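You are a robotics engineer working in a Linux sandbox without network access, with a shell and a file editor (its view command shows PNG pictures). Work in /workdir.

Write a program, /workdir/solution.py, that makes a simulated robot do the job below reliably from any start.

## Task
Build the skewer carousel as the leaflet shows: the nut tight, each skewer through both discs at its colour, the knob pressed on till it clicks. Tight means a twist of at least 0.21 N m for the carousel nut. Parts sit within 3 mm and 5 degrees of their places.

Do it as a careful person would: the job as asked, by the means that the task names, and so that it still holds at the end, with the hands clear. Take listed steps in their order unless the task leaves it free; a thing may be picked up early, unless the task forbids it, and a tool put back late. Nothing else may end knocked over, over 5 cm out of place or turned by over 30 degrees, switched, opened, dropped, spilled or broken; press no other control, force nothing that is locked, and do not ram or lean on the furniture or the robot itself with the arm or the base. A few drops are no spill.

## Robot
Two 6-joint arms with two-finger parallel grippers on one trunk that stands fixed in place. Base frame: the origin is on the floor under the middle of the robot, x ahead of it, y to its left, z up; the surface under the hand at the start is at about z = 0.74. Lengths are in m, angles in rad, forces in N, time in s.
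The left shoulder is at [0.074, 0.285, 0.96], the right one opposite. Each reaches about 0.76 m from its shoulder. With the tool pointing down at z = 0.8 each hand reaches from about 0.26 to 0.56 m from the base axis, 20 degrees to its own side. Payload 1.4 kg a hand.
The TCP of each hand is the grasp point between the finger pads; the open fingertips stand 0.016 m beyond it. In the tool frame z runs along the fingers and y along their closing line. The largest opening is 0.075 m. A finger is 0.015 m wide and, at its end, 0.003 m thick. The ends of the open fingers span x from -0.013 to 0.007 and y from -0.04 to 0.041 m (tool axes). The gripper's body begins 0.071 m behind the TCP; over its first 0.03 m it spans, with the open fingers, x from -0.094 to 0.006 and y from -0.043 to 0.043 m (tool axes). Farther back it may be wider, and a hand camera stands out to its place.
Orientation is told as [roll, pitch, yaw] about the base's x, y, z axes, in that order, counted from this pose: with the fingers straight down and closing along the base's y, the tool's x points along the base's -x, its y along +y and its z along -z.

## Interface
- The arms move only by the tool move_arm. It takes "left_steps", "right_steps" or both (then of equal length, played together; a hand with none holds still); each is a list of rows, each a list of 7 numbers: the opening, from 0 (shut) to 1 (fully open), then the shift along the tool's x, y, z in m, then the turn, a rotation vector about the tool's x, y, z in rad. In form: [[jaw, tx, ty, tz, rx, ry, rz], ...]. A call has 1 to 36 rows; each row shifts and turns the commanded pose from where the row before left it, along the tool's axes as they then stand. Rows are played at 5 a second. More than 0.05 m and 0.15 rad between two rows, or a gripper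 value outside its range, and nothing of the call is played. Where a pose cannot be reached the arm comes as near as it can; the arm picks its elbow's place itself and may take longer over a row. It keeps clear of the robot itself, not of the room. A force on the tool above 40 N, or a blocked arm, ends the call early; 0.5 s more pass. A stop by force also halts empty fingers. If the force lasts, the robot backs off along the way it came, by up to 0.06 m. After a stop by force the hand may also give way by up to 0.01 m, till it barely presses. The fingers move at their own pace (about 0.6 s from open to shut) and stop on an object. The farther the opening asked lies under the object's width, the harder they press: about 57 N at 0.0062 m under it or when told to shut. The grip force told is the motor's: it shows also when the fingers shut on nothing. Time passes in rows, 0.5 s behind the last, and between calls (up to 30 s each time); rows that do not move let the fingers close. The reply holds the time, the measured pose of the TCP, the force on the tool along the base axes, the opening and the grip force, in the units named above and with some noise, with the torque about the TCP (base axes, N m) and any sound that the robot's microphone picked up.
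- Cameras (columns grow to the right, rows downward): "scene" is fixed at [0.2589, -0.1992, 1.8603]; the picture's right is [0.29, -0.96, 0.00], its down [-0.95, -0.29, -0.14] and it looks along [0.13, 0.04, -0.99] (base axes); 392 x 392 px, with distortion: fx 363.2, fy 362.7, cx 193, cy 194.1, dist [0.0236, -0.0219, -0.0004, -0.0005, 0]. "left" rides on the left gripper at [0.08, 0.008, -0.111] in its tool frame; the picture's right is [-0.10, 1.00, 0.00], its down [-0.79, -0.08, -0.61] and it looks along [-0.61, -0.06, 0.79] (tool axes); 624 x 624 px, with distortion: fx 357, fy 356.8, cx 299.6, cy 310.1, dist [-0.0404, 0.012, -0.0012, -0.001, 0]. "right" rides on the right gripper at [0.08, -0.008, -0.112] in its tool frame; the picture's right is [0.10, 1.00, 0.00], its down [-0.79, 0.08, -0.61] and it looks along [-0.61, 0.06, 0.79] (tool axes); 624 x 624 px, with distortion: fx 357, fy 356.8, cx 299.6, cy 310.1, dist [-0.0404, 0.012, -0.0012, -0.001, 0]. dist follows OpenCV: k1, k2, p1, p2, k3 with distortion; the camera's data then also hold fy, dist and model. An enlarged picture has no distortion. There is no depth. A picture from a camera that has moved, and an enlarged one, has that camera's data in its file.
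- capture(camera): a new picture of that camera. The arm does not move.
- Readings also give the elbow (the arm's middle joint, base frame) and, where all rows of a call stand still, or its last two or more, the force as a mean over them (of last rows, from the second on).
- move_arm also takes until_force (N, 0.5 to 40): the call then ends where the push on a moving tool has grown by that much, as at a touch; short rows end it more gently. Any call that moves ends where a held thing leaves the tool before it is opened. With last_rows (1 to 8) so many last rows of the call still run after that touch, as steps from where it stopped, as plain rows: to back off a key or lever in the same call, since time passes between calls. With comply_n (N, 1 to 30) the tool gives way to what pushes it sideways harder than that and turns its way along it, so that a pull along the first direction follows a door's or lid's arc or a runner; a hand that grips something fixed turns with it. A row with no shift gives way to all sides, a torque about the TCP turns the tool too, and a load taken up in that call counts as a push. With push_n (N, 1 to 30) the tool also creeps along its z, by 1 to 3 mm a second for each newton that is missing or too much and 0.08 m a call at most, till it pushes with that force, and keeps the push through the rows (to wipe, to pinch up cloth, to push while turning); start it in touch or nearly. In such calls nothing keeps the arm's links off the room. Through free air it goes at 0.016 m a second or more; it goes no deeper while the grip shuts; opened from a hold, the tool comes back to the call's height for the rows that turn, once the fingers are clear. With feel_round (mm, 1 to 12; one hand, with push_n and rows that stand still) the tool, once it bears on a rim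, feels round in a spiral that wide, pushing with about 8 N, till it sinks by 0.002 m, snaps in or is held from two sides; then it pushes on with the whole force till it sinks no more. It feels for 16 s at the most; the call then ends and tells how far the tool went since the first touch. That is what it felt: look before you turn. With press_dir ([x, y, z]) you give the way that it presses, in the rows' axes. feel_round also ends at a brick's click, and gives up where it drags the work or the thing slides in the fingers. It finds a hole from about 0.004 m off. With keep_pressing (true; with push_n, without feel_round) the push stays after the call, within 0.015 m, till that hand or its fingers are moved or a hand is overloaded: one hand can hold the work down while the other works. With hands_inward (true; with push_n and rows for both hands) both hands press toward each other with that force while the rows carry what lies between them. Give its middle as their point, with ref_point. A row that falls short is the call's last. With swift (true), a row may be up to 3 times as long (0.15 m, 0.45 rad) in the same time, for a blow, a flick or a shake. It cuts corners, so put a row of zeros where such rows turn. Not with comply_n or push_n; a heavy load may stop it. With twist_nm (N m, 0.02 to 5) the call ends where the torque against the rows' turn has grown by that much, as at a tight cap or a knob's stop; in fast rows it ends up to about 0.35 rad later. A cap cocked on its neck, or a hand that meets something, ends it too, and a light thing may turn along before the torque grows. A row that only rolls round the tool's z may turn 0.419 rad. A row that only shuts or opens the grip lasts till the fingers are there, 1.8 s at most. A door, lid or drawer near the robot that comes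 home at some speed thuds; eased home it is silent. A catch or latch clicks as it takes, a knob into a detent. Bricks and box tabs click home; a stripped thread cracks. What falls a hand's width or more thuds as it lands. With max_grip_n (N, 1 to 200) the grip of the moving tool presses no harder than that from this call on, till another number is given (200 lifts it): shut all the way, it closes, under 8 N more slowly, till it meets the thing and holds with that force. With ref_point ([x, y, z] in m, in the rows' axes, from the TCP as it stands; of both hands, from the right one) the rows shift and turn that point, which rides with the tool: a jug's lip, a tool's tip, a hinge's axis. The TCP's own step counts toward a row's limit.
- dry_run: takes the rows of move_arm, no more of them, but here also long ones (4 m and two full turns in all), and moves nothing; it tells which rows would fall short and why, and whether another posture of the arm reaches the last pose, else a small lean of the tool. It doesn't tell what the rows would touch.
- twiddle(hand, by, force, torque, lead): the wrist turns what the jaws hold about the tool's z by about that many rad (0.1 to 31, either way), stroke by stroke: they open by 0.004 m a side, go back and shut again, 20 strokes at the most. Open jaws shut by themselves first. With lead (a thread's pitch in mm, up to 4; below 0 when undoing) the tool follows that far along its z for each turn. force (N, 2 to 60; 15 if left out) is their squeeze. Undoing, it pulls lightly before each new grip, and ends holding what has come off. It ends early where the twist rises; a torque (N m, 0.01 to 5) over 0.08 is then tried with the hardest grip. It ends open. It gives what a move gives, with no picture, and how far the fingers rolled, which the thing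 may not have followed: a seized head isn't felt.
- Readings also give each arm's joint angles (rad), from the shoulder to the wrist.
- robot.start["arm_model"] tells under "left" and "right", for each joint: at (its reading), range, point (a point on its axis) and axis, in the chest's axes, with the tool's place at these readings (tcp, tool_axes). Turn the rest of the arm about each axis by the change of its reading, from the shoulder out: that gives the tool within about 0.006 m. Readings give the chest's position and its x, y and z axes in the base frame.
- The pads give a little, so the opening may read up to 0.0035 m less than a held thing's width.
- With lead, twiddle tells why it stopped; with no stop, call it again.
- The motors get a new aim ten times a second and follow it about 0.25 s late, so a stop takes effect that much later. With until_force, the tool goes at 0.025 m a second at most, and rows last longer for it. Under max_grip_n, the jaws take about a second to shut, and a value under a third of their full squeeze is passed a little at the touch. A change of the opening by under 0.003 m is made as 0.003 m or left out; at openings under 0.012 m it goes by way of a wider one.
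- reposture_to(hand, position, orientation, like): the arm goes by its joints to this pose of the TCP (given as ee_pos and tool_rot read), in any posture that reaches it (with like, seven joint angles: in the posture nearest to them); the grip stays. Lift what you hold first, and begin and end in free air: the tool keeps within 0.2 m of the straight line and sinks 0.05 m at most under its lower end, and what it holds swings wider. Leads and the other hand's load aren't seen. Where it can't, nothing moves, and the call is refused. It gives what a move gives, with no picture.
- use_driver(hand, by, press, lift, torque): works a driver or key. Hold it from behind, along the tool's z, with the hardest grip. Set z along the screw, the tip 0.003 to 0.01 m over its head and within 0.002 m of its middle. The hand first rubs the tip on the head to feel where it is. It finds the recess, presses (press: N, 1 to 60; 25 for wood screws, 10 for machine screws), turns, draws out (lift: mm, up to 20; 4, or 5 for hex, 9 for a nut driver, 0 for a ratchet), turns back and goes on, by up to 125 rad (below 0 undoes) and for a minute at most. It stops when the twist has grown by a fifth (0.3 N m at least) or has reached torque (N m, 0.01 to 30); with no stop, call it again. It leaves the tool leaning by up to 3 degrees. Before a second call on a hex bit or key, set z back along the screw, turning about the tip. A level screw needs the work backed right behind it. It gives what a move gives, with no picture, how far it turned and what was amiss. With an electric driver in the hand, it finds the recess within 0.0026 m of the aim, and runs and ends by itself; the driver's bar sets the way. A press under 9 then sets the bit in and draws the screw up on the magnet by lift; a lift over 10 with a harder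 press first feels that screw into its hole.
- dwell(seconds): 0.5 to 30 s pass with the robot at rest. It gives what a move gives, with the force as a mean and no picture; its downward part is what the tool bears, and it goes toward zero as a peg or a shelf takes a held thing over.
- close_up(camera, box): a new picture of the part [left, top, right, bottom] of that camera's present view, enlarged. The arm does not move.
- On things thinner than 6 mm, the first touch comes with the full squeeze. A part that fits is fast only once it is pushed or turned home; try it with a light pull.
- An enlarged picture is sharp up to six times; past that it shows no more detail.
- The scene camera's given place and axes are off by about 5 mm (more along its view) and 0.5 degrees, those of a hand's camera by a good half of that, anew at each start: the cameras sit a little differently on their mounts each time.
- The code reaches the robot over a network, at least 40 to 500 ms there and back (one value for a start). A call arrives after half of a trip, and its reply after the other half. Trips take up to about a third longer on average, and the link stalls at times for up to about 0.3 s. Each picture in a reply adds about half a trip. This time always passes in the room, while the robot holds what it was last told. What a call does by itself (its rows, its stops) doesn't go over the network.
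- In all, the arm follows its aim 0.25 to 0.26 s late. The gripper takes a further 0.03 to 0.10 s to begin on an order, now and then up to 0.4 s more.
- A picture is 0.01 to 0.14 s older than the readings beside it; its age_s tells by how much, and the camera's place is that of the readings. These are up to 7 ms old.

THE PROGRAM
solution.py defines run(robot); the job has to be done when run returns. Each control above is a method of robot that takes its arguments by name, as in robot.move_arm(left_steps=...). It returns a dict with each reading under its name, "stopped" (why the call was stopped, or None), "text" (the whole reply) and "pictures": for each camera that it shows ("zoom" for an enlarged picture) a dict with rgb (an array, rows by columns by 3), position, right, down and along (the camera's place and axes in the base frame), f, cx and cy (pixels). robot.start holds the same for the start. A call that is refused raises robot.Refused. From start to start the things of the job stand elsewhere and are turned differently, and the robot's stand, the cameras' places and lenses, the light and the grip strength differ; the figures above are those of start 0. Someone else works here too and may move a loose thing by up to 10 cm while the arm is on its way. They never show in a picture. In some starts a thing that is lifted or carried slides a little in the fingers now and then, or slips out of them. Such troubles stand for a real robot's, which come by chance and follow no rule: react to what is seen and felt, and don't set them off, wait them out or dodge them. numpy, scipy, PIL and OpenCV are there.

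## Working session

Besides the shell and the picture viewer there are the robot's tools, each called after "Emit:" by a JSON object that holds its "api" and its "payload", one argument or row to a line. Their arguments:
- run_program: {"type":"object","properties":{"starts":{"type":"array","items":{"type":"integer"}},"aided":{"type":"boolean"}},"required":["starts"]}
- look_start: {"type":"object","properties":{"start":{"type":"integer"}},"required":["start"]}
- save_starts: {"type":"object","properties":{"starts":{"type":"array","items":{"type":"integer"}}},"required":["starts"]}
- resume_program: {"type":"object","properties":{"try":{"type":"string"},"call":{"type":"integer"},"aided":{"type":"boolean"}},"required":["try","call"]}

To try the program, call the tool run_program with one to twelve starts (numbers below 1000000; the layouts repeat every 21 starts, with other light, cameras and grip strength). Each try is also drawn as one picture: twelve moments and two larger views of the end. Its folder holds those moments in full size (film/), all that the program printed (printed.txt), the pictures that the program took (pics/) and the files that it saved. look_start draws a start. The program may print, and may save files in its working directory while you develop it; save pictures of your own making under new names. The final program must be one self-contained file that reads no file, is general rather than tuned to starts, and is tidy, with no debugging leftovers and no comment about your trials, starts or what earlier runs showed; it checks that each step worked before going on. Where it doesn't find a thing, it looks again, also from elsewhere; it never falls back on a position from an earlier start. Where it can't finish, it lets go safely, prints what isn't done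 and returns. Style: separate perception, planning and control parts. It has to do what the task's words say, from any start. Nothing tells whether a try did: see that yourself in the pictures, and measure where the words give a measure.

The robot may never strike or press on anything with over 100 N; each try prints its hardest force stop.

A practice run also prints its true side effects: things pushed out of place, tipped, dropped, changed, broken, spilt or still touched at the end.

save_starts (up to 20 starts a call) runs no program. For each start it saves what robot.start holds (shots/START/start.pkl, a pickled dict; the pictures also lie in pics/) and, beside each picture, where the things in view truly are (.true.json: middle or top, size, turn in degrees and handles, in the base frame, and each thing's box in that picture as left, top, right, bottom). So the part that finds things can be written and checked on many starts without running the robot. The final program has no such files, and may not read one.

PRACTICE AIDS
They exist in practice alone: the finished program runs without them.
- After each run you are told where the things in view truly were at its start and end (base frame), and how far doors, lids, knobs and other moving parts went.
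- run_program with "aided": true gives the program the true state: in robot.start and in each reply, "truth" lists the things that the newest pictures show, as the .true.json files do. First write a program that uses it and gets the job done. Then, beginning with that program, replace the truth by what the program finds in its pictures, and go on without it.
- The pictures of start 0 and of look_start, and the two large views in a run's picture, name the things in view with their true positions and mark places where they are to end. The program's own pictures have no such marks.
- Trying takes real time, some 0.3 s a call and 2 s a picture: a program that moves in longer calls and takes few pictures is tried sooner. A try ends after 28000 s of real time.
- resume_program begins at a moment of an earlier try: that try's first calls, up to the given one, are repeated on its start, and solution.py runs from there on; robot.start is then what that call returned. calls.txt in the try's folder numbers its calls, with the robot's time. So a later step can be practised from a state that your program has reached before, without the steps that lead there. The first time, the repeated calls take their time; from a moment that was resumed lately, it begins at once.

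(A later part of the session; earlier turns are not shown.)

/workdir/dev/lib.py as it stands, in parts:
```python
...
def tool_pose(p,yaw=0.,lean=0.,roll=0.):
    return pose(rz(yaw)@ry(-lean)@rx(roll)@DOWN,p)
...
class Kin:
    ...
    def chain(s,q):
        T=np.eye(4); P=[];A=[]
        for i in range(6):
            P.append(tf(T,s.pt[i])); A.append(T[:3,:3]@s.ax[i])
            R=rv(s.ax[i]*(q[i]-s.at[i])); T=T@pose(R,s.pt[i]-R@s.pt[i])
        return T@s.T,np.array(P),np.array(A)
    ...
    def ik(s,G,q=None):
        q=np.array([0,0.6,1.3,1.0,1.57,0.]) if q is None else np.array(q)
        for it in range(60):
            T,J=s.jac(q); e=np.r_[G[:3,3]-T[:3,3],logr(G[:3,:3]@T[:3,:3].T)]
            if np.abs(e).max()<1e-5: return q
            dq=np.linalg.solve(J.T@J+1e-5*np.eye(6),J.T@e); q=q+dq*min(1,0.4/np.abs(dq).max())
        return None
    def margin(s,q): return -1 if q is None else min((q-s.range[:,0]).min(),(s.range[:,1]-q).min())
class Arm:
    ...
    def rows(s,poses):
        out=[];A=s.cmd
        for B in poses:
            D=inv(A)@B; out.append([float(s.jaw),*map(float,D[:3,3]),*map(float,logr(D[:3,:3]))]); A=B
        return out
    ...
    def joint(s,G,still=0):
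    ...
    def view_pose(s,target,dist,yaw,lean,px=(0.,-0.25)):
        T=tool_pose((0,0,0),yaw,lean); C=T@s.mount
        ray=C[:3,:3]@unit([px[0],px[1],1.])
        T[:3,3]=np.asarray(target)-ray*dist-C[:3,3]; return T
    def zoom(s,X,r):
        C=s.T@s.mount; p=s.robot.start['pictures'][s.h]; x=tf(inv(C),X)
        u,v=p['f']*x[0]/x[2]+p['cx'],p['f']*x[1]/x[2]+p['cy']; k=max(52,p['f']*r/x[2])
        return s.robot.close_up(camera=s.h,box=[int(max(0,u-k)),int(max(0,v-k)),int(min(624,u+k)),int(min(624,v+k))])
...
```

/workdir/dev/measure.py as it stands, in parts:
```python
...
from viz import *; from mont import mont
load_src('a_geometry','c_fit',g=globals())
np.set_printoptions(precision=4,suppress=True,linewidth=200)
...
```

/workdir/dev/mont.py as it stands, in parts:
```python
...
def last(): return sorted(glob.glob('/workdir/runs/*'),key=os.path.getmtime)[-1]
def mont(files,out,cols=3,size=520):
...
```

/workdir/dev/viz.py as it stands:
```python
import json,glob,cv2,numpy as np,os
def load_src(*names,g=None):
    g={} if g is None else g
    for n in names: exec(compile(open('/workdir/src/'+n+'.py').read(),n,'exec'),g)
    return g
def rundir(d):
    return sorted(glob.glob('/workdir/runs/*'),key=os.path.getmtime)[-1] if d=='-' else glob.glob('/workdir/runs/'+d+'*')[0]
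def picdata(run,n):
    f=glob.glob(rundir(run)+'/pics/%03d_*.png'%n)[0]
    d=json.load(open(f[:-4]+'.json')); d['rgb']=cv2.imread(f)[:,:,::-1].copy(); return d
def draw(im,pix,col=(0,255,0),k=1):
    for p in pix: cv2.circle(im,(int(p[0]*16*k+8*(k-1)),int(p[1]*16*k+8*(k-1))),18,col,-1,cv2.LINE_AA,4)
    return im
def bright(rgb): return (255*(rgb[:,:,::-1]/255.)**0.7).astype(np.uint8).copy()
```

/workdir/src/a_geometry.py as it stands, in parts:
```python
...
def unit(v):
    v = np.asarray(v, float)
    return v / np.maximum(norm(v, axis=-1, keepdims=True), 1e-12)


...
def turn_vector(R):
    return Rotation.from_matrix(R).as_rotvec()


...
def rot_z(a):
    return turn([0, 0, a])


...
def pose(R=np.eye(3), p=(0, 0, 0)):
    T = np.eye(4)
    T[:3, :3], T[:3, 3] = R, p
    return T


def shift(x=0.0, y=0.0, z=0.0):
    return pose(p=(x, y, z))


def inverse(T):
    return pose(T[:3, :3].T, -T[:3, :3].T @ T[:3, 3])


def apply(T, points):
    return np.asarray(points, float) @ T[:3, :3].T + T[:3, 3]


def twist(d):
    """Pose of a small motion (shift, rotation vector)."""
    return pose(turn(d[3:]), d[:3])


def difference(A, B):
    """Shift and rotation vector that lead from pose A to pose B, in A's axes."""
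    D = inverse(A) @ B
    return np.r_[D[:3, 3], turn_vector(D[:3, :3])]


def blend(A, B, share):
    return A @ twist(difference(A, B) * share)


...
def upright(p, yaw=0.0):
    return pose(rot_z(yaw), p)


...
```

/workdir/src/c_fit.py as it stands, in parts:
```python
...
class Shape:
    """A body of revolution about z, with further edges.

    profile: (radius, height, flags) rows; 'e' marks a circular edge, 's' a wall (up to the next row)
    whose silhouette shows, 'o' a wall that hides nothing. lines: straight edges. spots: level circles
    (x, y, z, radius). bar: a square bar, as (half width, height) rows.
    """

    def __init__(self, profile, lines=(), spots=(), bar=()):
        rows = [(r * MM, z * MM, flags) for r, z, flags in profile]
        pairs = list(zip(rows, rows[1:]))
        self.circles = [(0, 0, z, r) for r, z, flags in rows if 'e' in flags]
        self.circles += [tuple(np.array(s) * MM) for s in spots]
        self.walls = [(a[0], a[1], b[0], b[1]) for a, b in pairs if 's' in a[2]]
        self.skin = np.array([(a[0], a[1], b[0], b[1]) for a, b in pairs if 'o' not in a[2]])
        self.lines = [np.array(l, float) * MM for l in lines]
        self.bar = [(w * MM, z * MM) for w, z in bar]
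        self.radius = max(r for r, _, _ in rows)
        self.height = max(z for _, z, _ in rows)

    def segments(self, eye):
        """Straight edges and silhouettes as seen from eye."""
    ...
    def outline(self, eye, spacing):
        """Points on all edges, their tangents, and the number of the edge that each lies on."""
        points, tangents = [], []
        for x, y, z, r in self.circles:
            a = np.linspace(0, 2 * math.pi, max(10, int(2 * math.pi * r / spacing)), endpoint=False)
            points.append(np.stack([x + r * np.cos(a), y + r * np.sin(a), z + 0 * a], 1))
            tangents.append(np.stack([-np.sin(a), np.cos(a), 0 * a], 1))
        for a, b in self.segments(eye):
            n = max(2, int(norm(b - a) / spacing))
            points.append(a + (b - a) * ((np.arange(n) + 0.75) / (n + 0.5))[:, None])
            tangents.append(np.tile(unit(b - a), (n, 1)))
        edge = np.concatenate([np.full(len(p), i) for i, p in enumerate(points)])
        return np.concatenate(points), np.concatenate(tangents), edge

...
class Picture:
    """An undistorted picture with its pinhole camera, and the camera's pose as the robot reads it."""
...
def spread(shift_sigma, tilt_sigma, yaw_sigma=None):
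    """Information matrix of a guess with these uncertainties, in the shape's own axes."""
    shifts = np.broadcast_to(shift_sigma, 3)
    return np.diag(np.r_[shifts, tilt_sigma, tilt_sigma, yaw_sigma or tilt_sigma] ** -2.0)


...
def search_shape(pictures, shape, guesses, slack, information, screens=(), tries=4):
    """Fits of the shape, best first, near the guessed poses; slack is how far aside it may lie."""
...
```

View /workdir/pics/m.png

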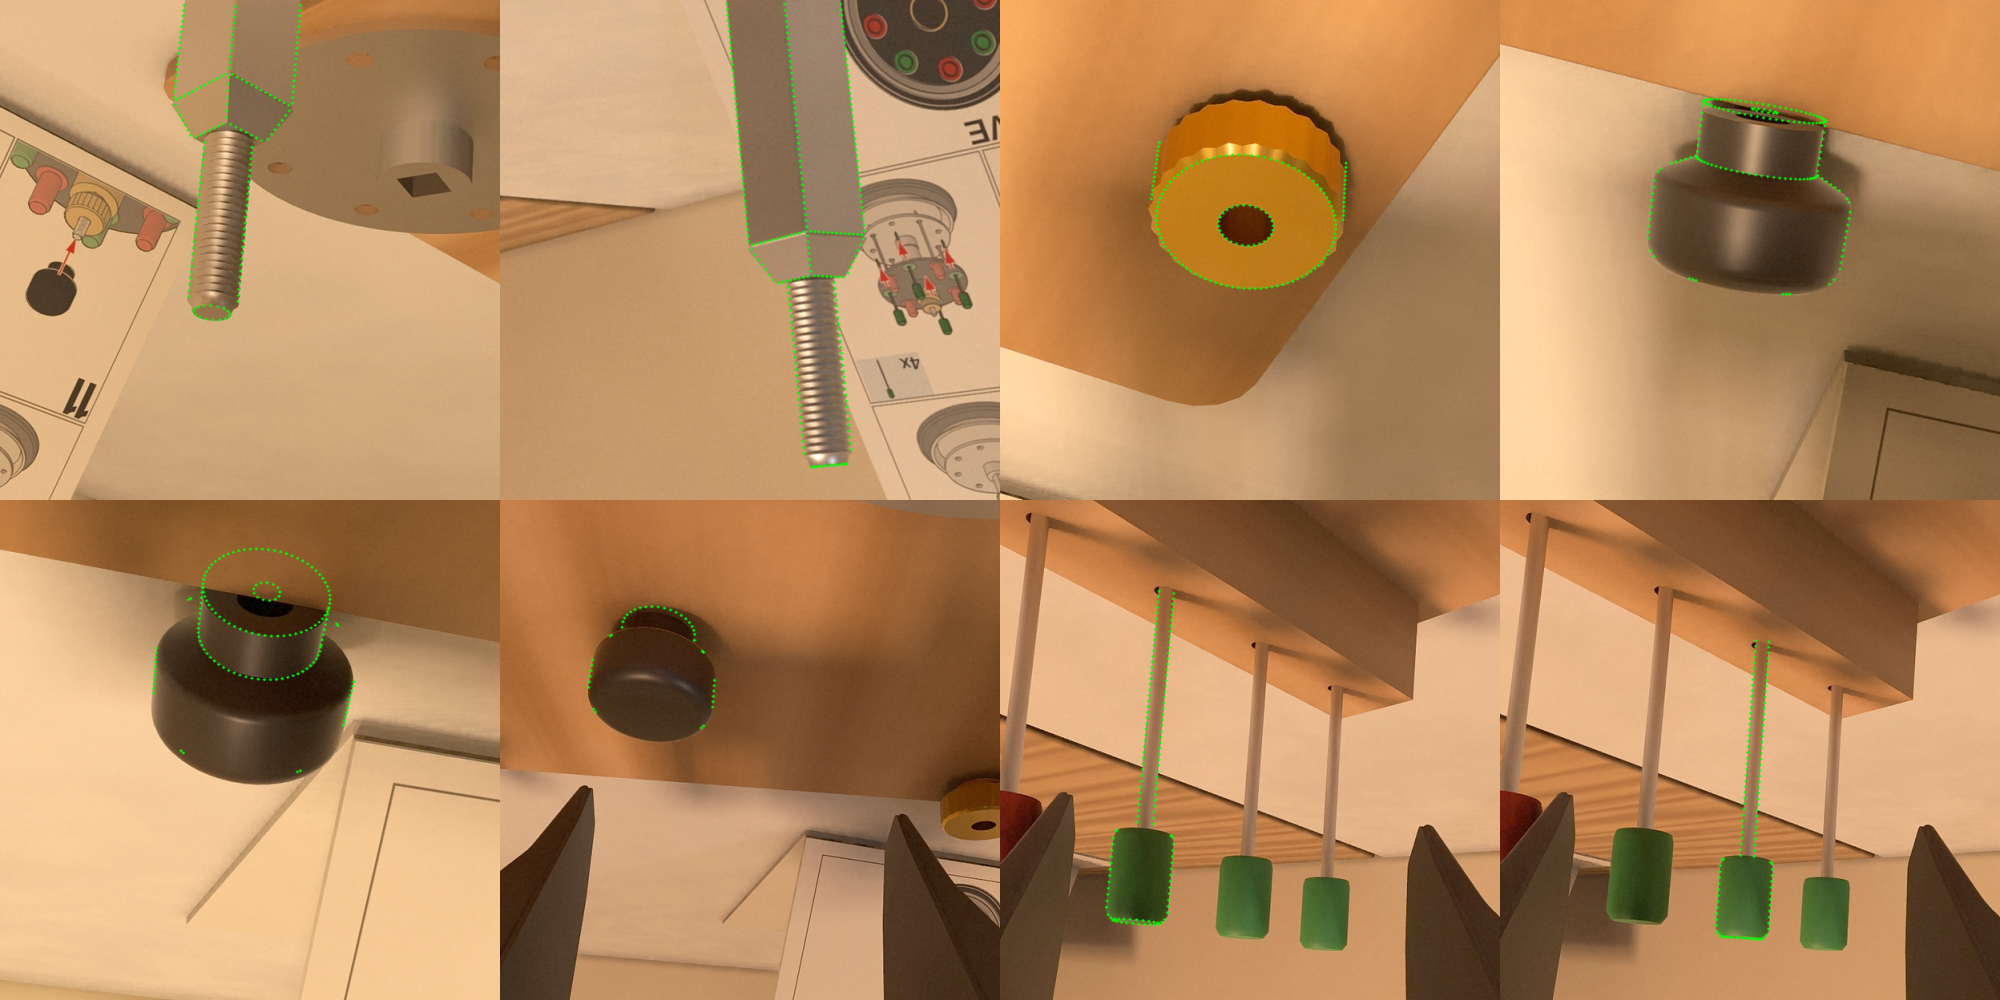

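```bash
cd /workdir; python3 - <<'E'
import re
s=open('src/c_fit.py').read()
s=s.replace('''    profile: (radius, height, flags) rows; 'e' marks a circular edge, 's' a wall (up to the next row)
    whose silhouette shows, 'o' a wall that hides nothing. lines: straight edges. spots: level circles
    (x, y, z, radius). bar: a square bar, as (half width, height) rows.''','''    profile: (radius, height, flags) rows from the bottom up; 'e' marks a circular edge, 'c' a circle that
    shows only as part of the contour, 's' a wall (up to the next row) whose silhouette shows.
    lines: straight edges. spots: level circles (x, y, z, radius). bar: a square bar, as (half width,
    height) rows.''')
s=s.replace('''for a, b in pairs if 'o' not in a[2]])''','''for a, b in pairs])
        self.bends = [(a, b, c) for a, b, c in zip(rows, rows[1:], rows[2:]) if 'c' in b[2]]''')
s=s.replace('''        for a, b in self.segments(eye):
''','''        for (r0, z0, _), (r, z, _), (r1, z1, _) in self.bends:
            a = np.linspace(0, 2 * math.pi, max(10, int(2 * math.pi * r / spacing)), endpoint=False)
            out, above = eye[0] * np.cos(a) + eye[1] * np.sin(a) - r, eye[2] - z
            a = a[((z - z0) * out > (r - r0) * above) != ((z1 - z) * out > (r1 - r) * above)]
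            points.append(np.stack([r * np.cos(a), r * np.sin(a), z + 0 * a], 1))
            tangents.append(np.stack([-np.sin(a), np.cos(a), 0 * a], 1))
        for a, b in self.segments(eye):
''')
open('src/c_fit.py','w').write(s)
E
cat > src/d_parts.py <<'E'


# ======================================================================================
# The parts (profiles in millimetres; origin under the middle, square holes along x and y)
# ======================================================================================

def square(z, half=7.0):
    corners = [(half, half, z), (-half, half, z), (-half, -half, z), (half, -half, z)]
    return [(corners[i], corners[i - 1]) for i in range(4)]


def eight_holes(z, radius):
    return [(56 * math.cos(k * math.pi / 4), 56 * math.sin(k * math.pi / 4), z, radius) for k in range(8)]


def sleeve(radius, height):
    return Shape([(0, 0, ''), (radius, 0, 'es'), (radius, height, 'e'), (0, height, '')],
                 square(height) + square(0))


def disc(spots):
    return Shape([(0, 0, ''), (70, 0, 'e'), (70, 4, 'e'), (16, 4, 'es'), (16, 20, 'e'), (0, 20, '')],
                 square(20), spots)


FOOT = Shape([(0, 0, ''), (94, 0, 'e'), (94, 8, 'e'), (6.4, 8, ''), (6.4, 153.2, ''), (3.8, 160, 's'),
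              (3.8, 188.3, ''), (2.9, 189.8, 'e'), (0, 189.8, '')], bar=[(6.75, 8), (6.75, 153.2), (4.1, 159.9)])
PAN = Shape([(0, 0, ''), (71, 0, ''), (83, 14.5, ''), (83, 16, 'e'), (77.8, 16, 'e'), (69, 3, 'e'), (16, 3, 'es'),
             (16, 20, 'e'), (0, 20, '')], square(20))
SHORT_SPACER, LONG_SPACER, COLLAR = sleeve(15, 16), sleeve(14, 60), sleeve(18, 14)
SILVER_DISC = disc(eight_holes(4, 4.25))
BLACK_DISC = disc(eight_holes(4.4, 3.0) + eight_holes(4.4, 11.6))
NUT = Shape([(0, 0, ''), (13.6, 0, 'e'), (14.7, 1.2, 'cs'), (14.7, 13.8, 'c'), (13.6, 15, 'e'), (0, 15, '')],
            spots=[(0, 0, 15, 4.15), (0, 0, 0, 4.15)])
KNOB = Shape([(0, 0, ''), (9, 0, 'es'), (9, 8, 'es'), (14, 10.3, 'cs'), (15, 11.6, 'cs'), (15, 21.2, 'cs'),
              (13.6, 23.2, 'cs'), (11, 24, 'c'), (0, 24, '')], spots=[(0, 0, 0, 4.1)])
E
cat > solution.py <<'E'
import sys,json,pickle; sys.path.insert(0,'/workdir/dev')
from lib import *
def run(robot):
    L=Arm(robot,'left'); R=Arm(robot,'right'); rng=np.random.default_rng(1); log=[]
    tr={t['name']:t for t in robot.start['truth']}
    R.joint(tool_pose([0.3,-0.35,1.0],0,0.0)); L.joint(tool_pose([0.3,0.3,1.0],0,0.0))
    for a,names in ((L,['black skewer disc','silver skewer disc']),(R,['drip pan'])):
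        n=0
        while n<(30 if a is L else 20):
            nm=names[n%len(names)]; X=np.array(tr[nm]['centre']); base=a.kin.pt[0]
            G=a.view_pose(X,rng.uniform(0.24,0.36),np.arctan2(X[1]-base[1],X[0]-base[0])+rng.uniform(-1,1),rng.uniform(-0.3,0.6),(rng.uniform(-.2,.2),rng.uniform(-0.5,-0.3)))
            if a.kin.margin(a.kin.ik(G))<0.05 or G[2,3]<0.90 or abs(G[1,3])<0.15: continue
            q0=a.q; a.joint(G,1); p=a.zoom(X,0.115); n+=1
            log.append(dict(h=a.h,name=nm,q=a.q,q0=q0,T=a.T,pic=p['pictures']['zoom'],truth=tr[nm]))
        a.joint(tool_pose([0.3,base[1],1.0],0,0.0))
    pickle.dump((robot.start,log),open('log.pkl','wb'))
E
```

```text
(no output)
```

Emit:
{"api": "run_program", "payload": {
  "starts": [3,9],
  "aided": true
}}

```text
start 3: the program ran to its end; ended at 151 s after 104 calls; force stops 0; side effects: none; picture: runs/008_start3/film.png
truly, at the start (base frame, m): carousel foot middle [0.435, 0.004, 0.835], turned -85.0 degrees; drip pan middle [0.436, -0.227, 0.758], turned 117.0 degrees; short spacer middle [0.473, 0.334, 0.756], turned 177.0 degrees; silver skewer disc middle [0.543, 0.226, 0.758], turned -87.0 degrees; long spacer middle [0.597, 0.381, 0.778], turned 112.0 degrees; black skewer disc middle [0.352, 0.225, 0.758], turned -177.0 degrees; brass collar middle [0.372, 0.398, 0.755], turned -39.0 degrees; red skewer middle [0.344, -0.364, 0.809], turned -93.0 degrees; green skewer middle [0.416, -0.367, 0.809], turned -93.0 degrees; red skewer middle [0.38, -0.365, 0.809], turned -93.0 degrees; green skewer middle [0.524, -0.373, 0.809], turned -93.0 degrees; red skewer middle [0.452, -0.369, 0.809], turned -93.0 degrees; green skewer middle [0.56, -0.375, 0.809], turned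 -93.0 degrees; red skewer middle [0.488, -0.371, 0.809], turned -93.0 degrees; green skewer middle [0.596, -0.377, 0.809], turned -93.0 degrees; carousel nut middle [0.622, -0.215, 0.755], turned -1.0 degrees
truly, at the end (base frame, m): carousel foot middle [0.435, 0.004, 0.835], turned -85.0 degrees; drip pan middle [0.436, -0.227, 0.758], turned 117.0 degrees; short spacer middle [0.473, 0.334, 0.756], turned 177.0 degrees; silver skewer disc middle [0.543, 0.226, 0.758], turned -87.0 degrees; long spacer middle [0.597, 0.381, 0.778], turned 112.0 degrees; black skewer disc middle [0.352, 0.225, 0.758], turned -177.0 degrees; brass collar middle [0.372, 0.398, 0.755], turned -39.0 degrees; red skewer middle [0.344, -0.364, 0.809], turned -93.0 degrees; green skewer middle [0.416, -0.367, 0.809], turned -93.0 degrees; red skewer middle [0.38, -0.365, 0.809], turned -93.0 degrees; green skewer middle [0.524, -0.373, 0.809], turned -93.0 degrees; red skewer middle [0.452, -0.369, 0.809], turned -93.0 degrees; green skewer middle [0.56, -0.375, 0.809], turned -93.0 degrees; red skewer middle [0.488, -0.371, 0.809], turned -93.0 degrees; green skewer middle [0.596, -0.377, 0.809], turned -93.0 degrees; carousel nut middle [0.622, -0.215, 0.755], turned -1.0 degrees

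start 9: the program ran to its end; ended at 131 s after 104 calls; force stops 0; side effects: none; picture: runs/008_start9/film.png
truly, at the start (base frame, m): carousel foot middle [0.554, -0.007, 0.835], turned 82.0 degrees; drip pan middle [0.393, -0.243, 0.758], turned -87.0 degrees; short spacer middle [0.466, 0.403, 0.753], turned -163.0 degrees; silver skewer disc middle [0.534, 0.209, 0.758], turned -90.0 degrees; long spacer middle [0.559, 0.33, 0.778], turned 138.0 degrees; black skewer disc middle [0.368, 0.209, 0.758], turned -90.0 degrees; brass collar middle [0.309, 0.369, 0.755], turned -108.0 degrees; red skewer middle [0.338, -0.393, 0.809], turned -87.0 degrees; green skewer middle [0.409, -0.389, 0.809], turned -87.0 degrees; red skewer middle [0.374, -0.391, 0.809], turned -87.0 degrees; green skewer middle [0.517, -0.384, 0.809], turned -87.0 degrees; red skewer middle [0.445, -0.387, 0.809], turned -87.0 degrees; green skewer middle [0.553, -0.382, 0.809], turned -87.0 degrees; red skewer middle [0.481, -0.385, 0.809], turned -87.0 degrees; green skewer middle [0.589, -0.38, 0.809], turned -87.0 degrees; carousel nut middle [0.538, -0.192, 0.755], turned -87.0 degrees
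truly, at the end (base frame, m): carousel foot middle [0.554, -0.007, 0.835], turned 82.0 degrees; drip pan middle [0.393, -0.243, 0.758], turned -87.0 degrees; short spacer middle [0.466, 0.403, 0.753], turned -163.0 degrees; silver skewer disc middle [0.534, 0.209, 0.758], turned -90.0 degrees; long spacer middle [0.559, 0.33, 0.778], turned 138.0 degrees; black skewer disc middle [0.368, 0.209, 0.758], turned -90.0 degrees; brass collar middle [0.309, 0.369, 0.755], turned -108.0 degrees; red skewer middle [0.338, -0.393, 0.809], turned -87.0 degrees; green skewer middle [0.409, -0.389, 0.809], turned -87.0 degrees; red skewer middle [0.374, -0.391, 0.809], turned -87.0 degrees; green skewer middle [0.517, -0.384, 0.809], turned -87.0 degrees; red skewer middle [0.445, -0.387, 0.809], turned -87.0 degrees; green skewer middle [0.553, -0.382, 0.809], turned -87.0 degrees; red skewer middle [0.481, -0.385, 0.809], turned -87.0 degrees; green skewer middle [0.589, -0.38, 0.809], turned -87.0 degrees; carousel nut middle [0.538, -0.192, 0.755], turned -87.0 degrees
```

```bash
cd /workdir; cat > dev/kinfit.py <<'E'
import sys,pickle; sys.path.insert(0,'/workdir/dev')
from viz import *; import lib
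load_src('a_geometry','c_fit','d_parts',g=globals())
from scipy.optimize import least_squares
np.set_printoptions(precision=2,suppress=True,linewidth=200)
SH={'black skewer disc':BLACK_DISC,'silver skewer disc':SILVER_DISC,'drip pan':PAN}
for run in sys.argv[1:]:
    d=rundir(run); start,log=pickle.load(open(d+'/log.pkl','rb'))
    if not os.path.exists(d+'/fits.pkl'):
        out=[]
        for e in log:
            pic=Picture(e['pic']); W=upright(np.array(e['truth']['centre'])-[0,0,.01],e['truth']['yaw']*DEG)
            f=search_shape([pic],SH[e['name']],[inverse(pic.camera)@W@pose(rot_z(k*DEG)) for k in (-4,0,4)],0.035,spread(.03,.1,.15),tries=5)[0]
            out.append((f.T,f.score,f.covariance,W,pic.camera))
        pickle.dump(out,open(d+'/fits.pkl','wb'))
    out=pickle.load(open(d+'/fits.pkl','rb'))
    for h in ['left','right']:
        kin=lib.Kin(start,h); D=[(e,o) for e,o in zip(log,out) if e['h']==h and o[1]>0.6]
        print(run,h,len(D),np.array([o[1] for e,o in zip(log,out) if e['h']==h]).min())
        def grav(q):
            T,P,A=kin.chain(q); ms=[(1,(P[1]+P[2])/2,1.3),(2,(P[2]+P[3])/2,1.0),(3,P[4],0.45),(4,P[5],0.4),(5,apply(T,[-0.04,0,-0.08]),0.7)]
            return np.array([sum(A[j]@np.cross(c-P[j],[0,0,-9.81*m]) for k,c,m in ms if k>=j) for j in range(6)])
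        pre=[]
        for e,o in D:
            q=kin.ik(o[4]@inverse(inverse(e['T'])@o[4]),e['q']); pre.append((q,grav(q),np.sign(e['q']-e['q0']),inverse(kin.fk(q))@o[4]))
        names=sorted(set(e['name'] for e,o in D))
        def res(x,mode,raw=False):
            r=[]
            for (e,o),(q,g,sg,M) in zip(D,pre):
                dq=x[:6]+(x[12:18]*g if 'c' in mode else 0)+(x[18:24]*sg if 'b' in mode else 0)+(x[24:30]*np.sign(g) if 's' in mode else 0)
                C=kin.fk(q+dq)@M@twist(x[6:12]); i=names.index(e['name'])
                W=o[3]@twist(np.r_[x[30+4*i:33+4*i],0,0,x[33+4*i]])
                dd=difference(W,C@o[0]); r.append(np.r_[dd[:3]*1000,dd[3:]/DEG])
            if raw: return np.array(r)
            return np.r_[(np.array(r)*[1,1,1,3,3,2]).ravel(),x[:6]/0.1,x[6:9]/.003,x[9:12]/.006,x[12:18]/.05,x[18:30]/.05,x[30:]/np.tile([.0005,.0005,.0002,.006],2)]
        print(' raw rms',np.sqrt((res(np.zeros(38),'',True)**2).mean(0)))
        for mode in ['','c','b','cb','cbs']:
            x=least_squares(res,np.zeros(38),args=(mode,),x_scale=0.01).x
            print(' ',mode,'rms',np.sqrt((res(x,mode,True)**2).mean(0)),'off',x[:6]/DEG,'mount',x[6:9]*1000,x[9:12]/DEG)
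            if mode in('cb','cbs'): print('       comp',x[12:18]/DEG,'back',x[18:24]/DEG,'sg',x[24:30]/DEG)
E
ls runs; time python3 dev/kinfit.py 008 009
```

```text
002_start1
003_start15
004_start15
005_start15
006_start15
007_start4
008_start3
008_start9
008 left 30 0.7625948000502448
 raw rms [6.58 6.9  3.4  1.14 1.26 1.26]
   rms [0.83 0.64 0.95 0.12 0.3  0.13] off [ 0.03 -0.08  0.57 -1.47 -0.22 -1.25] mount [-3.97 -0.14  2.06] [-0.51  0.17  0.28]
  c rms [0.77 0.59 0.39 0.16 0.14 0.13] off [ 0.05 -1.42  3.16 -1.43 -0.2  -1.21] mount [-3.75 -1.78  4.9 ] [-0.45  0.15  0.27]
  b rms [0.6  0.52 0.96 0.13 0.23 0.07] off [ 0.02 -0.25  0.95 -1.73 -0.21 -1.22] mount [-3.95  0.69  1.87] [-0.49  0.18  0.29]
  cb rms [0.49 0.47 0.38 0.15 0.12 0.08] off [ 0.06 -1.39  3.1  -1.48 -0.19 -1.18] mount [-3.74 -1.54  4.62] [-0.48  0.18  0.28]
       comp [ 0.    0.08 -0.44  0.89  0.82 -0.01] back [-0.09 -0.04 -0.03 -0.01 -0.1  -0.04] sg [-0. -0.  0.  0. -0.  0.]
  cbs rms [0.47 0.34 0.36 0.15 0.11 0.09] off [ 0.06 -1.14  2.41 -1.56 -0.2  -1.12] mount [-3.71 -1.25  4.37] [-0.46  0.19  0.28]
       comp [ 0.    0.08 -0.4   0.68  0.58 -0.01] back [-0.09 -0.04 -0.02 -0.01 -0.1  -0.03] sg [ 0.   -0.28  0.6   0.11  0.02 -0.06]
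008 right 20 0.7857126812797406
 raw rms [2.9  5.32 2.74 1.23 0.91 0.66]
   rms [0.84 0.55 0.46 0.12 0.1  0.36] off [ 0.46 -0.02  0.4   0.3   1.37  0.89] mount [1.25 1.2  0.77] [ 0.21  0.04 -0.01]
  c rms [0.76 0.57 0.29 0.1  0.09 0.36] off [ 0.45  0.44 -0.6   0.49  1.4   0.85] mount [1.45 0.42 0.91] [0.24 0.08 0.01]
  b rms [0.47 0.58 0.4  0.1  0.09 0.32] off [0.45 0.23 0.04 0.47 1.37 0.87] mount [1.49 0.63 0.43] [ 0.16  0.05 -0.02]
  cb rms [0.42 0.56 0.21 0.09 0.08 0.32] off [ 0.43  0.57 -0.88  0.57  1.38  0.86] mount [1.62 0.16 0.54] [ 0.18  0.06 -0.01]
       comp [ 0.   -0.03  0.12  0.09 -0.4  -0.  ] back [-0.13 -0.03  0.    0.   -0.04  0.03] sg [-0.  0.  0. -0. -0.  0.]
  cbs rms [0.39 0.34 0.2  0.05 0.07 0.32] off [ 0.39  0.55 -0.89  0.49  1.37  0.87] mount [1.83 0.32 0.39] [ 0.19  0.06 -0.02]
       comp [-0.   -0.04  0.16 -0.15 -0.66 -0.  ] back [-0.14 -0.03  0.   -0.01 -0.04  0.01] sg [ 0.    0.14 -0.22  0.17  0.03 -0.01]Traceback (most recent call last):
  File "/workdir/dev/kinfit.py", line 8, in <module>
    d=rundir(run); start,log=pickle.load(open(d+'/log.pkl','rb'))
  File "/workdir/dev/viz.py", line 7, in rundir
    return sorted(glob.glob('/workdir/runs/*'),key=os.path.getmtime)[-1] if d=='-' else glob.glob('/workdir/runs/'+d+'*')[0]
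                                                                                        ~~~~~~~~~~~~~~~~~~~~~~~~~~~~~~~~~^^^
IndexError: list index out of range

real	0m17.434s
user	0m17.343s
sys	0m0.220s
```

```bash
cd /workdir; python3 dev/kinfit.py 008_start9 | grep -v "  b rms"
```

```text
008_start9 left 30 0.7710309879096865
 raw rms [5.38 4.24 1.77 0.6  1.43 0.24]
   rms [1.13 0.74 0.45 0.19 0.15 0.13] off [0.49 0.07 0.24 0.19 1.48 0.29] mount [-1.25  1.3  -2.03] [ 0.28 -0.17 -0.1 ]
  c rms [1.07 0.61 0.37 0.16 0.14 0.13] off [ 0.48  0.08 -1.14  0.52  1.45  0.33] mount [-1.37 -0.22 -0.88] [ 0.32 -0.15 -0.07]
  cb rms [0.68 0.49 0.33 0.15 0.13 0.09] off [ 0.47 -0.06 -1.76  0.62  1.47  0.29] mount [-1.34 -0.21 -0.77] [ 0.27 -0.14 -0.06]
       comp [ 0.    0.02  0.26  0.15 -0.45 -0.  ] back [-0.13 -0.03  0.03 -0.02 -0.09 -0.09] sg [-0.  0. -0. -0. -0.  0.]
  cbs rms [0.67 0.4  0.35 0.15 0.13 0.09] off [ 0.46 -0.02 -1.45  0.54  1.44  0.27] mount [-1.36  0.   -0.94] [ 0.28 -0.14 -0.06]
       comp [ 0.    0.02  0.28  0.05 -0.81 -0.  ] back [-0.12 -0.03  0.02 -0.02 -0.08 -0.09] sg [-0.   -0.01 -0.36  0.07  0.05 -0.01]
008_start9 right 20 0.7753654616685387
 raw rms [5.94 7.56 5.17 2.41 1.82 0.56]
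   rms [1.1  1.01 1.14 0.19 0.15 0.45] off [-1.04  0.39  0.15  1.38 -1.79 -0.14] mount [-1.92  2.77  3.67] [0.21 0.27 0.28]
  c rms [1.04 0.96 0.48 0.19 0.09 0.44] off [-1.06  1.65 -1.46  1.77 -1.73 -0.21] mount [-1.6   1.35  3.93] [0.27 0.33 0.31]
  cb rms [0.76 0.86 0.44 0.15 0.1  0.42] off [-1.09  1.69 -3.22  2.06 -1.81 -0.22] mount [-1.29  0.91  3.77] [0.18 0.27 0.25]
       comp [ 0.   -0.08  0.41 -0.33 -0.87  0.01] back [-0.19 -0.06  0.01 -0.06 -0.09 -0.01] sg [-0. -0.  0.  0.  0.  0.]
  cbs rms [0.71 0.69 0.41 0.14 0.1  0.42] off [-1.14  1.47 -2.66  1.91 -1.84 -0.09] mount [-0.97  1.16  3.34] [0.22 0.27 0.24]
       comp [ 0.   -0.1   0.43 -0.56 -0.93  0.  ] back [-0.2  -0.05 -0.   -0.06 -0.1  -0.01] sg [ 0.    0.37 -0.66  0.15 -0.05  0.08]
```

Emit:
{"api": "save_starts", "payload": {
  "starts": [21,22,25,36,46,57]
}}

```text
shots/21: start.pkl, pics/000_scene.true.json, pics/000_right.true.json, pics/000_left.true.json
shots/22: start.pkl, pics/000_scene.true.json, pics/000_right.true.json, pics/000_left.true.json
shots/25: start.pkl, pics/000_scene.true.json, pics/000_right.true.json, pics/000_left.true.json
shots/36: start.pkl, pics/000_scene.true.json, pics/000_right.true.json, pics/000_left.true.json
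shots/46: start.pkl, pics/000_scene.true.json, pics/000_right.true.json, pics/000_left.true.json
shots/57: start.pkl, pics/000_scene.true.json, pics/000_right.true.json, pics/000_left.true.json
```

```bash
cd /workdir; python3 - <<'E'
import pickle,json,numpy as np,cv2,sys
sys.path.insert(0,'dev'); from mont import mont
for s in [0,21,1,22,4,25,46,15,36,57]:
    d=pickle.load(open(f'shots/{s}/start.pkl','rb'))
    T={t['name']:t for t in json.load(open(f'shots/{s}/pics/000_scene.true.json'))['things']}
    print(s,[(n[:6],T[n]['centre'][:2],T[n]['yaw'],T[n]['tilt']) for n in ['carousel foot','long spacer','brass collar','carousel nut'] if n in T],d['pictures']['scene']['position'])
ims=[]
for s in range(20):
    d=pickle.load(open(f'shots/{s}/start.pkl','rb')); p=d['pictures']['scene']
    T=json.load(open(f'shots/{s}/pics/000_scene.true.json'))['things']
    y=np.mean([t['centre'][1] for t in T if t['name']=='red skewer'])
    gx,gy=np.meshgrid(np.linspace(0.8,0.2,300),np.linspace(y+0.5,y-0.1,300),indexing='ij')
    X=np.stack([gx,gy,0*gx+0.755],-1)-p['position']
    z=X@p['along']; u=X@p['right']/z*p['f']+p['cx']; v=X@p['down']/z*p['f']+p['cy']
    im=cv2.remap(p['rgb'][:,:,::-1].copy(),u.astype('f'),v.astype('f'),cv2.INTER_CUBIC); cv2.putText(im,str(s),(5,20),0,0.7,(0,255,255),2); ims.append(im)
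mont(ims,'pics/m.png',5,300)
E
```

```text
0 [('carous', [0.462, -0.052], -88.0, 0), ('long s', [0.619, 0.296], -16.0, 0), ('brass ', [0.315, 0.294], 178.0, 0), ('carous', [0.55, -0.273], 122.0, 0)] [ 0.2589 -0.1992  1.8603]
21 [('carous', [0.462, -0.052], -88.0, 0), ('long s', [0.619, 0.296], -16.0, 0), ('brass ', [0.315, 0.294], 178.0, 0), ('carous', [0.55, -0.273], 122.0, 0)] [ 0.142  -0.2978  1.8089]
1 [('carous', [0.459, -0.022], -177.0, 0), ('long s', [0.508, 0.336], -56.0, 0), ('brass ', [0.368, 0.404], 22.0, 23), ('carous', [0.595, -0.211], -72.0, 0)] [ 0.1436 -0.1103  1.8576]
22 [('carous', [0.459, -0.022], -177.0, 0), ('long s', [0.508, 0.336], -56.0, 0), ('brass ', [0.367, 0.404], 22.0, 23), ('carous', [0.595, -0.211], -72.0, 0)] [0.0034 0.0307 2.1822]
4 [('carous', [0.476, -0.012], -86.0, 0), ('long s', [0.59, 0.428], 177.0, 90), ('brass ', [0.327, 0.371], 137.0, 0), ('carous', [0.598, -0.181], 2.0, 0)] [0.243  0.3392 1.8259]
25 [('carous', [0.476, -0.012], -86.0, 0), ('long s', [0.591, 0.428], 177.0, 90), ('brass ', [0.327, 0.371], 137.0, 0), ('carous', [0.598, -0.181], 2.0, 0)] [0.1188 0.4045 2.1553]
46 [('carous', [0.476, -0.012], -86.0, 0), ('long s', [0.591, 0.428], 177.0, 90), ('brass ', [0.327, 0.371], 137.0, 0), ('carous', [0.598, -0.181], 2.0, 0)] [-0.0213 -0.6251  1.9837]
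15 [('carous', [0.423, 0.035], -178.0, 0), ('long s', [0.531, 0.442], 125.0, 0), ('brass ', [0.302, 0.444], 167.0, 21), ('carous', [0.558, -0.114], -131.0, 0)] [ 0.0568 -0.0075  2.2028]
36 [('carous', [0.423, 0.035], -178.0, 0), ('long s', [0.531, 0.443], 125.0, 0), ('brass ', [0.302, 0.444], 167.0, 21), ('carous', [0.558, -0.114], -131.0, 0)] [ 0.2085 -0.0328  1.8793]
57 [('carous', [0.423, 0.035], -178.0, 0), ('long s', [0.531, 0.443], 125.0, 0), ('brass ', [0.302, 0.444], 167.0, 21), ('carous', [0.558, -0.114], -131.0, 0)] [0.1956 0.1932 1.8564]
```

View /workdir/pics/m.png

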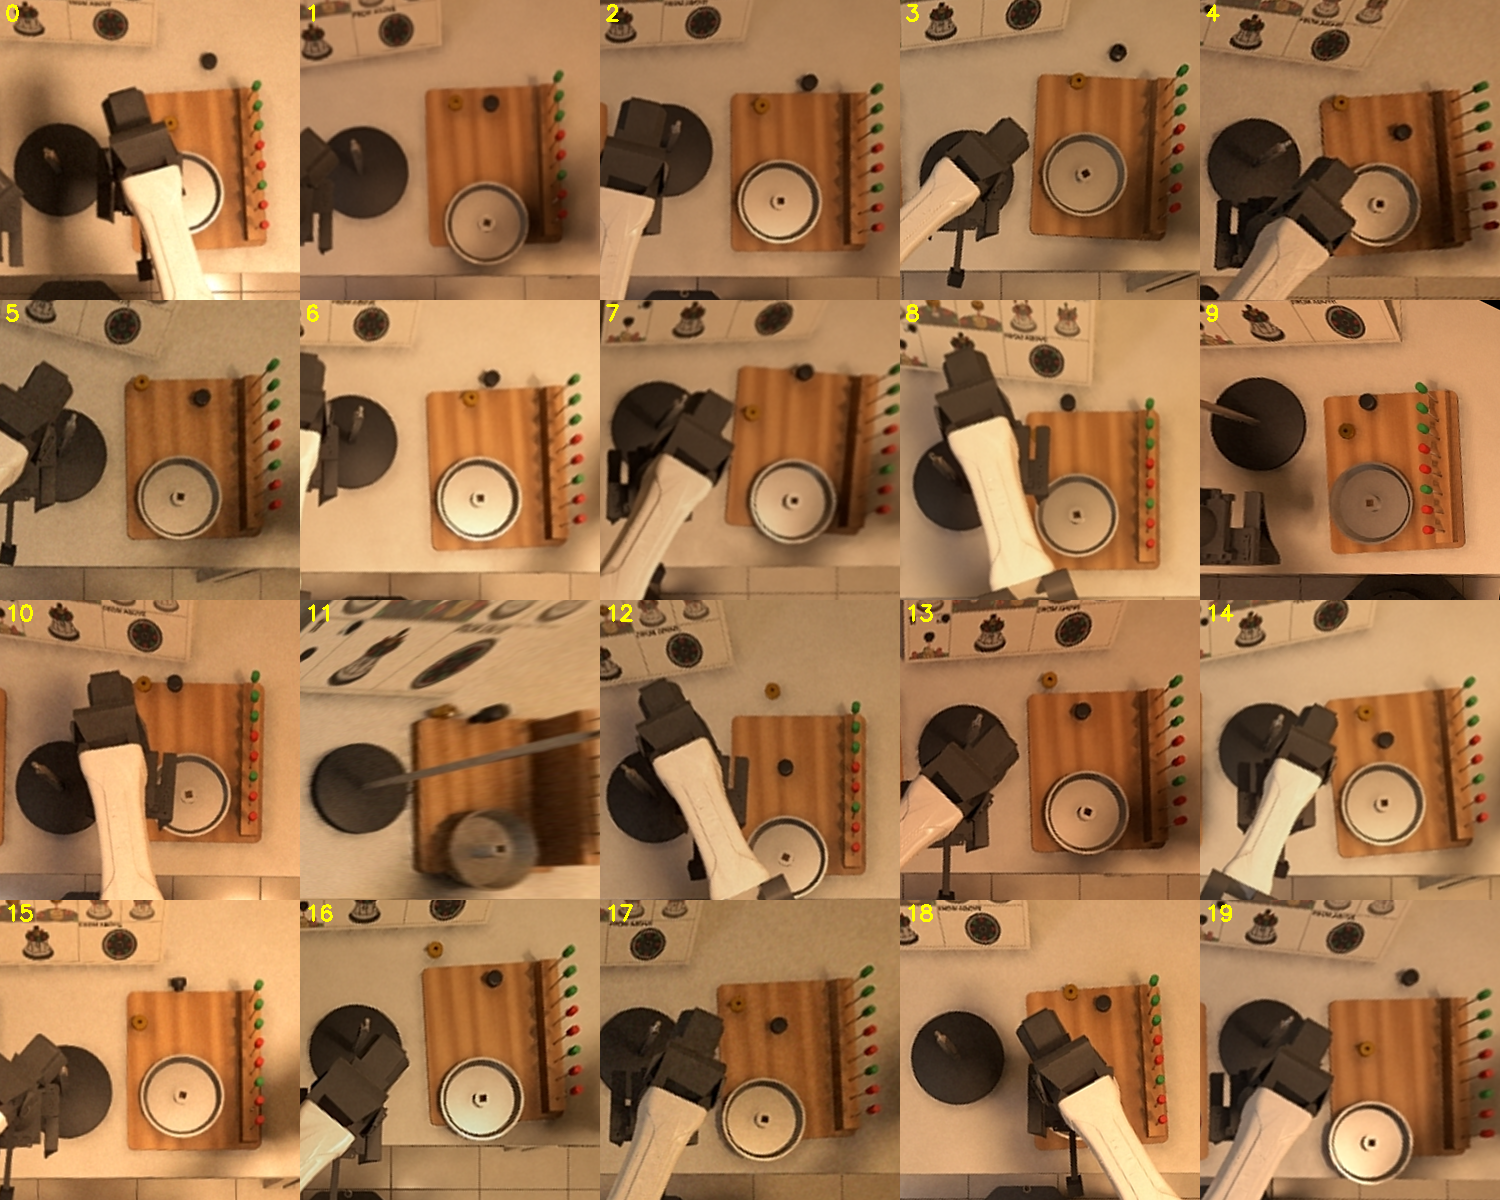

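```bash
cd /workdir; cat > src/b_arm.py <<'E'


# ======================================================================================
# The arm's kinematics
# ======================================================================================

def about(axis, angles):
    """Rotation matrices about a base axis (0, 1 or 2), one for each angle."""
    R = np.zeros(np.shape(angles) + (3, 3))
    i, j = (axis + 1) % 3, (axis + 2) % 3
    R[..., axis, axis] = 1
    R[..., i, i] = R[..., j, j] = np.cos(angles)
    R[..., j, i], R[..., i, j] = np.sin(angles), -np.sin(angles)
    return R


class Linkage:
    """Closed-form kinematics. Joints: swing, shoulder, elbow, wrist pitch, wrist swing, roll."""

    def __init__(self, start, side):
        model = start['arm_model'][side]
        point = np.array(model['point']) + start['chest position']
        upper, fore, hinge = point[3] - point[1], point[4] - point[3], unit(model['axis'][5])
        wrist = point[5] + hinge * np.dot(point[4] - point[5], hinge)
        self.base = np.r_[point[0, :2], point[1, 2]]
        self.shoulder, self.upper, self.fore = norm(point[1] - self.base), norm(upper), norm(fore)
        self.crank = model['at'][3] - math.acos(np.dot(unit(upper), unit(fore)))
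        self.neck = norm(wrist - point[4])
        self.reach = np.array(model['tool_axes']) @ (np.add(model['tcp'], start['chest position']) - wrist)
        ranges = np.array(model['range'])
        self.limits = np.array([(-2.0, 2.0), ranges[1], (self.crank + 0.2, ranges[3, 1]), ranges[4],
                                (-1.3, 1.3), ranges[6]])

    def joints(self, T):
        """Joint angles for one or many tool poses; NaN beyond the arm's length."""
        R = T[..., :3, :3]
        wrist = T[..., :3, 3] - R @ self.reach - self.base
        swing = np.arctan2(wrist[..., 1], wrist[..., 0])
        local = about(2, -swing) @ R @ FINGERS_DOWN
        pitch = np.arctan2(local[..., 0, 2], local[..., 2, 2])
        out = np.hypot(wrist[..., 0], wrist[..., 1]) + self.neck * np.sin(pitch) - self.shoulder
        up = wrist[..., 2] + self.neck * np.cos(pitch)
        a, b, d = self.upper, self.fore, np.hypot(out, up)
        with np.errstate(invalid='ignore'):
            shoulder = np.arctan2(out, up) - np.arccos((a * a + d * d - b * b) / (2 * a * d))
            elbow = np.arccos((d * d - a * a - b * b) / (2 * a * b)) + self.crank
        return np.stack([swing, shoulder, elbow, pitch + math.pi - shoulder - elbow,
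                         -np.arcsin(np.clip(local[..., 1, 2], -1, 1)),
                         np.arctan2(local[..., 1, 0], local[..., 1, 1])], -1)

    def frames(self, q):
        """Tool pose, and a point on each joint's axis with that axis, for one or many sets of angles."""
        q = np.asarray(q, float)
        plane = about(2, q[..., 0])
        shoulder = self.base + self.shoulder * plane[..., 0]
        elbow = shoulder + self.upper * (plane @ about(1, q[..., 1]))[..., 2]
        knuckle = elbow + self.fore * (plane @ about(1, q[..., 1] + q[..., 2] - self.crank))[..., 2]
        pitched = plane @ about(1, q[..., 1:4].sum(-1) - math.pi)
        wrist = knuckle - self.neck * pitched[..., 2]
        swung = pitched @ about(0, q[..., 4])
        T = np.zeros(q.shape[:-1] + (4, 4))
        T[..., :3, :3] = swung @ about(2, q[..., 5]) @ FINGERS_DOWN
        T[..., :3, 3], T[..., 3, 3] = wrist + T[..., :3, :3] @ self.reach, 1
        points = np.stack([self.base + 0 * wrist, shoulder, elbow, knuckle, wrist, wrist], -2)
        axes = np.stack([plane[..., 2]] + 3 * [plane[..., 1]] + [pitched[..., 0], swung[..., 2]], -2)
        return T, points, axes

    def tool(self, q):
        return self.frames(q)[0]

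    def margin(self, q):
        """How far the angles stay from the joints' ends; negative where they cannot be taken."""
        room = np.minimum(q - self.limits[:, 0], self.limits[:, 1] - q).min(-1)
        return np.nan_to_num(room, nan=-1.0)
E
cat > dev/quick.py <<'E'
import sys,pickle; sys.path.insert(0,'/workdir/dev')
from viz import *
load_src('a_geometry','b_arm','c_fit','d_parts',g=globals())
np.set_printoptions(precision=1,suppress=True,linewidth=200)
def read_pose(r,h): return pose(Rotation.from_euler('xyz',r[h+'_tool_rot']).as_matrix()@FINGERS_DOWN,r[h+'_ee_pos'])
class A:
    def __init__(s,robot,h):
        s.robot=robot; s.h=h; s.k=Linkage(robot.start,h); s.last=robot.start; s.cmd=s.T; s.jaw=robot.start[h+'_finger_gap']/0.075 if robot.start[h+'_grasp_force']<1 else 0; s.jaw=min(s.jaw,1)
    T=property(lambda s:read_pose(s.last,s.h)); q=property(lambda s:s.k.joints(s.T)); F=property(lambda s:np.array(s.last.get(s.h+'_mean force',s.last[s.h+'_ft_force'])))
    def play(s,P,**kw):
        for i in range(0,len(P),36):
            rows=[]
            for B in P[i:i+36]: rows.append([float(s.jaw),*map(float,difference(s.cmd,B))]); s.cmd=B
            s.last=s.robot.move_arm(**{s.h+'_steps':rows},**kw)
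            if s.last['stopped']: print('STOPPED',s.last['stopped']); break
        return s.last
    def line(s,G,step=0.03,rot=0.1,still=0,**kw):
        d=difference(s.cmd,G); n=max(1,int(np.ceil(max(norm(d[:3])/step,norm(d[3:])/rot))))
        return s.play([blend(s.cmd,G,k/n) for k in range(1,n+1)]+[G]*still,**kw)
    def joint(s,G,still=0):
        q0=s.k.joints(s.cmd); q1=s.k.joints(G); assert s.k.margin(q1)>0,q1
        n=1
        while True:
            P=s.k.tool(np.linspace(q0,q1,n+1)); D=np.array([difference(a,b) for a,b in zip(P,P[1:])])
            if norm(D[:,:3],axis=1).max()<.035 and norm(D[:,3:],axis=1).max()<.12: break
            n+=1
        return s.play(list(P[1:])+[P[-1]]*still)
E
cat > solution.py <<'E'
import sys; sys.path.insert(0,'/workdir/dev')
from quick import *
def run(robot):
    R=A(robot,'right'); print(vars(R.k)); print(R.q*1000,robot.start['right_joint angles'])
    R.joint(tool_pose([0.36,-0.3,1.0],0,0.3)); G=tool_pose([0.48,-0.2,0.97],0.3,0.75); R.joint(G,1)
    def rep(n): print(n,'qerr mrad',(R.q-R.k.joints(R.cmd))*1000,'mm',(R.T[:3,3]-R.cmd[:3,3])*1000,'F',R.F,np.array(R.last['right_ft_torque'])*100)
    rep('arr'); R.play([R.cmd]*5); rep('wait')
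    q=R.k.joints(G)
    for d in [50,0,-50,0,2,4,6,8,10,14,18,22,18,14,10,6,2,-2,-6,-10]:
        R.play([R.k.tool(q+d/1000*k/2+(1-k/2)*(R.k.joints(R.cmd)-q)) for k in (1,2)]); rep(d)
    R.line(shift(z=-0.05)@G,step=0.005); rep('down slow')
    R.line(G,step=0.005); rep('up slow')
    R.line(shift(z=-0.05)@G,step=0.005,until_force=3); rep('down uf');
    R.line(G,step=0.03); rep('up')
    # touch the table with shut fingers
    R.jaw=0; H=tool_pose([0.52,-0.17,0.80],0.3,0.5); R.joint(H); rep('hover'); print(R.T[:3,3]*1000)
    r=R.line(shift(z=-0.06)@H,step=0.004,until_force=6); rep('touch'); print(r['text'][:300])
    for i in range(3): R.play([R.cmd]*2); print(R.T[:3,3]*1000,R.F)
    for i in range(5): R.line(shift(z=-0.002)@R.cmd,still=2); print(R.T[:3,3]*1000,R.F,turn_vector(R.T[:3,:3]@H[:3,:3].T)*1000)
    R.line(shift(z=0.05)@R.cmd,still=2); print(R.T[:3,3]*1000,R.F,turn_vector(R.T[:3,:3]@H[:3,:3].T)*1000)
E
```

```text
(no output)
```

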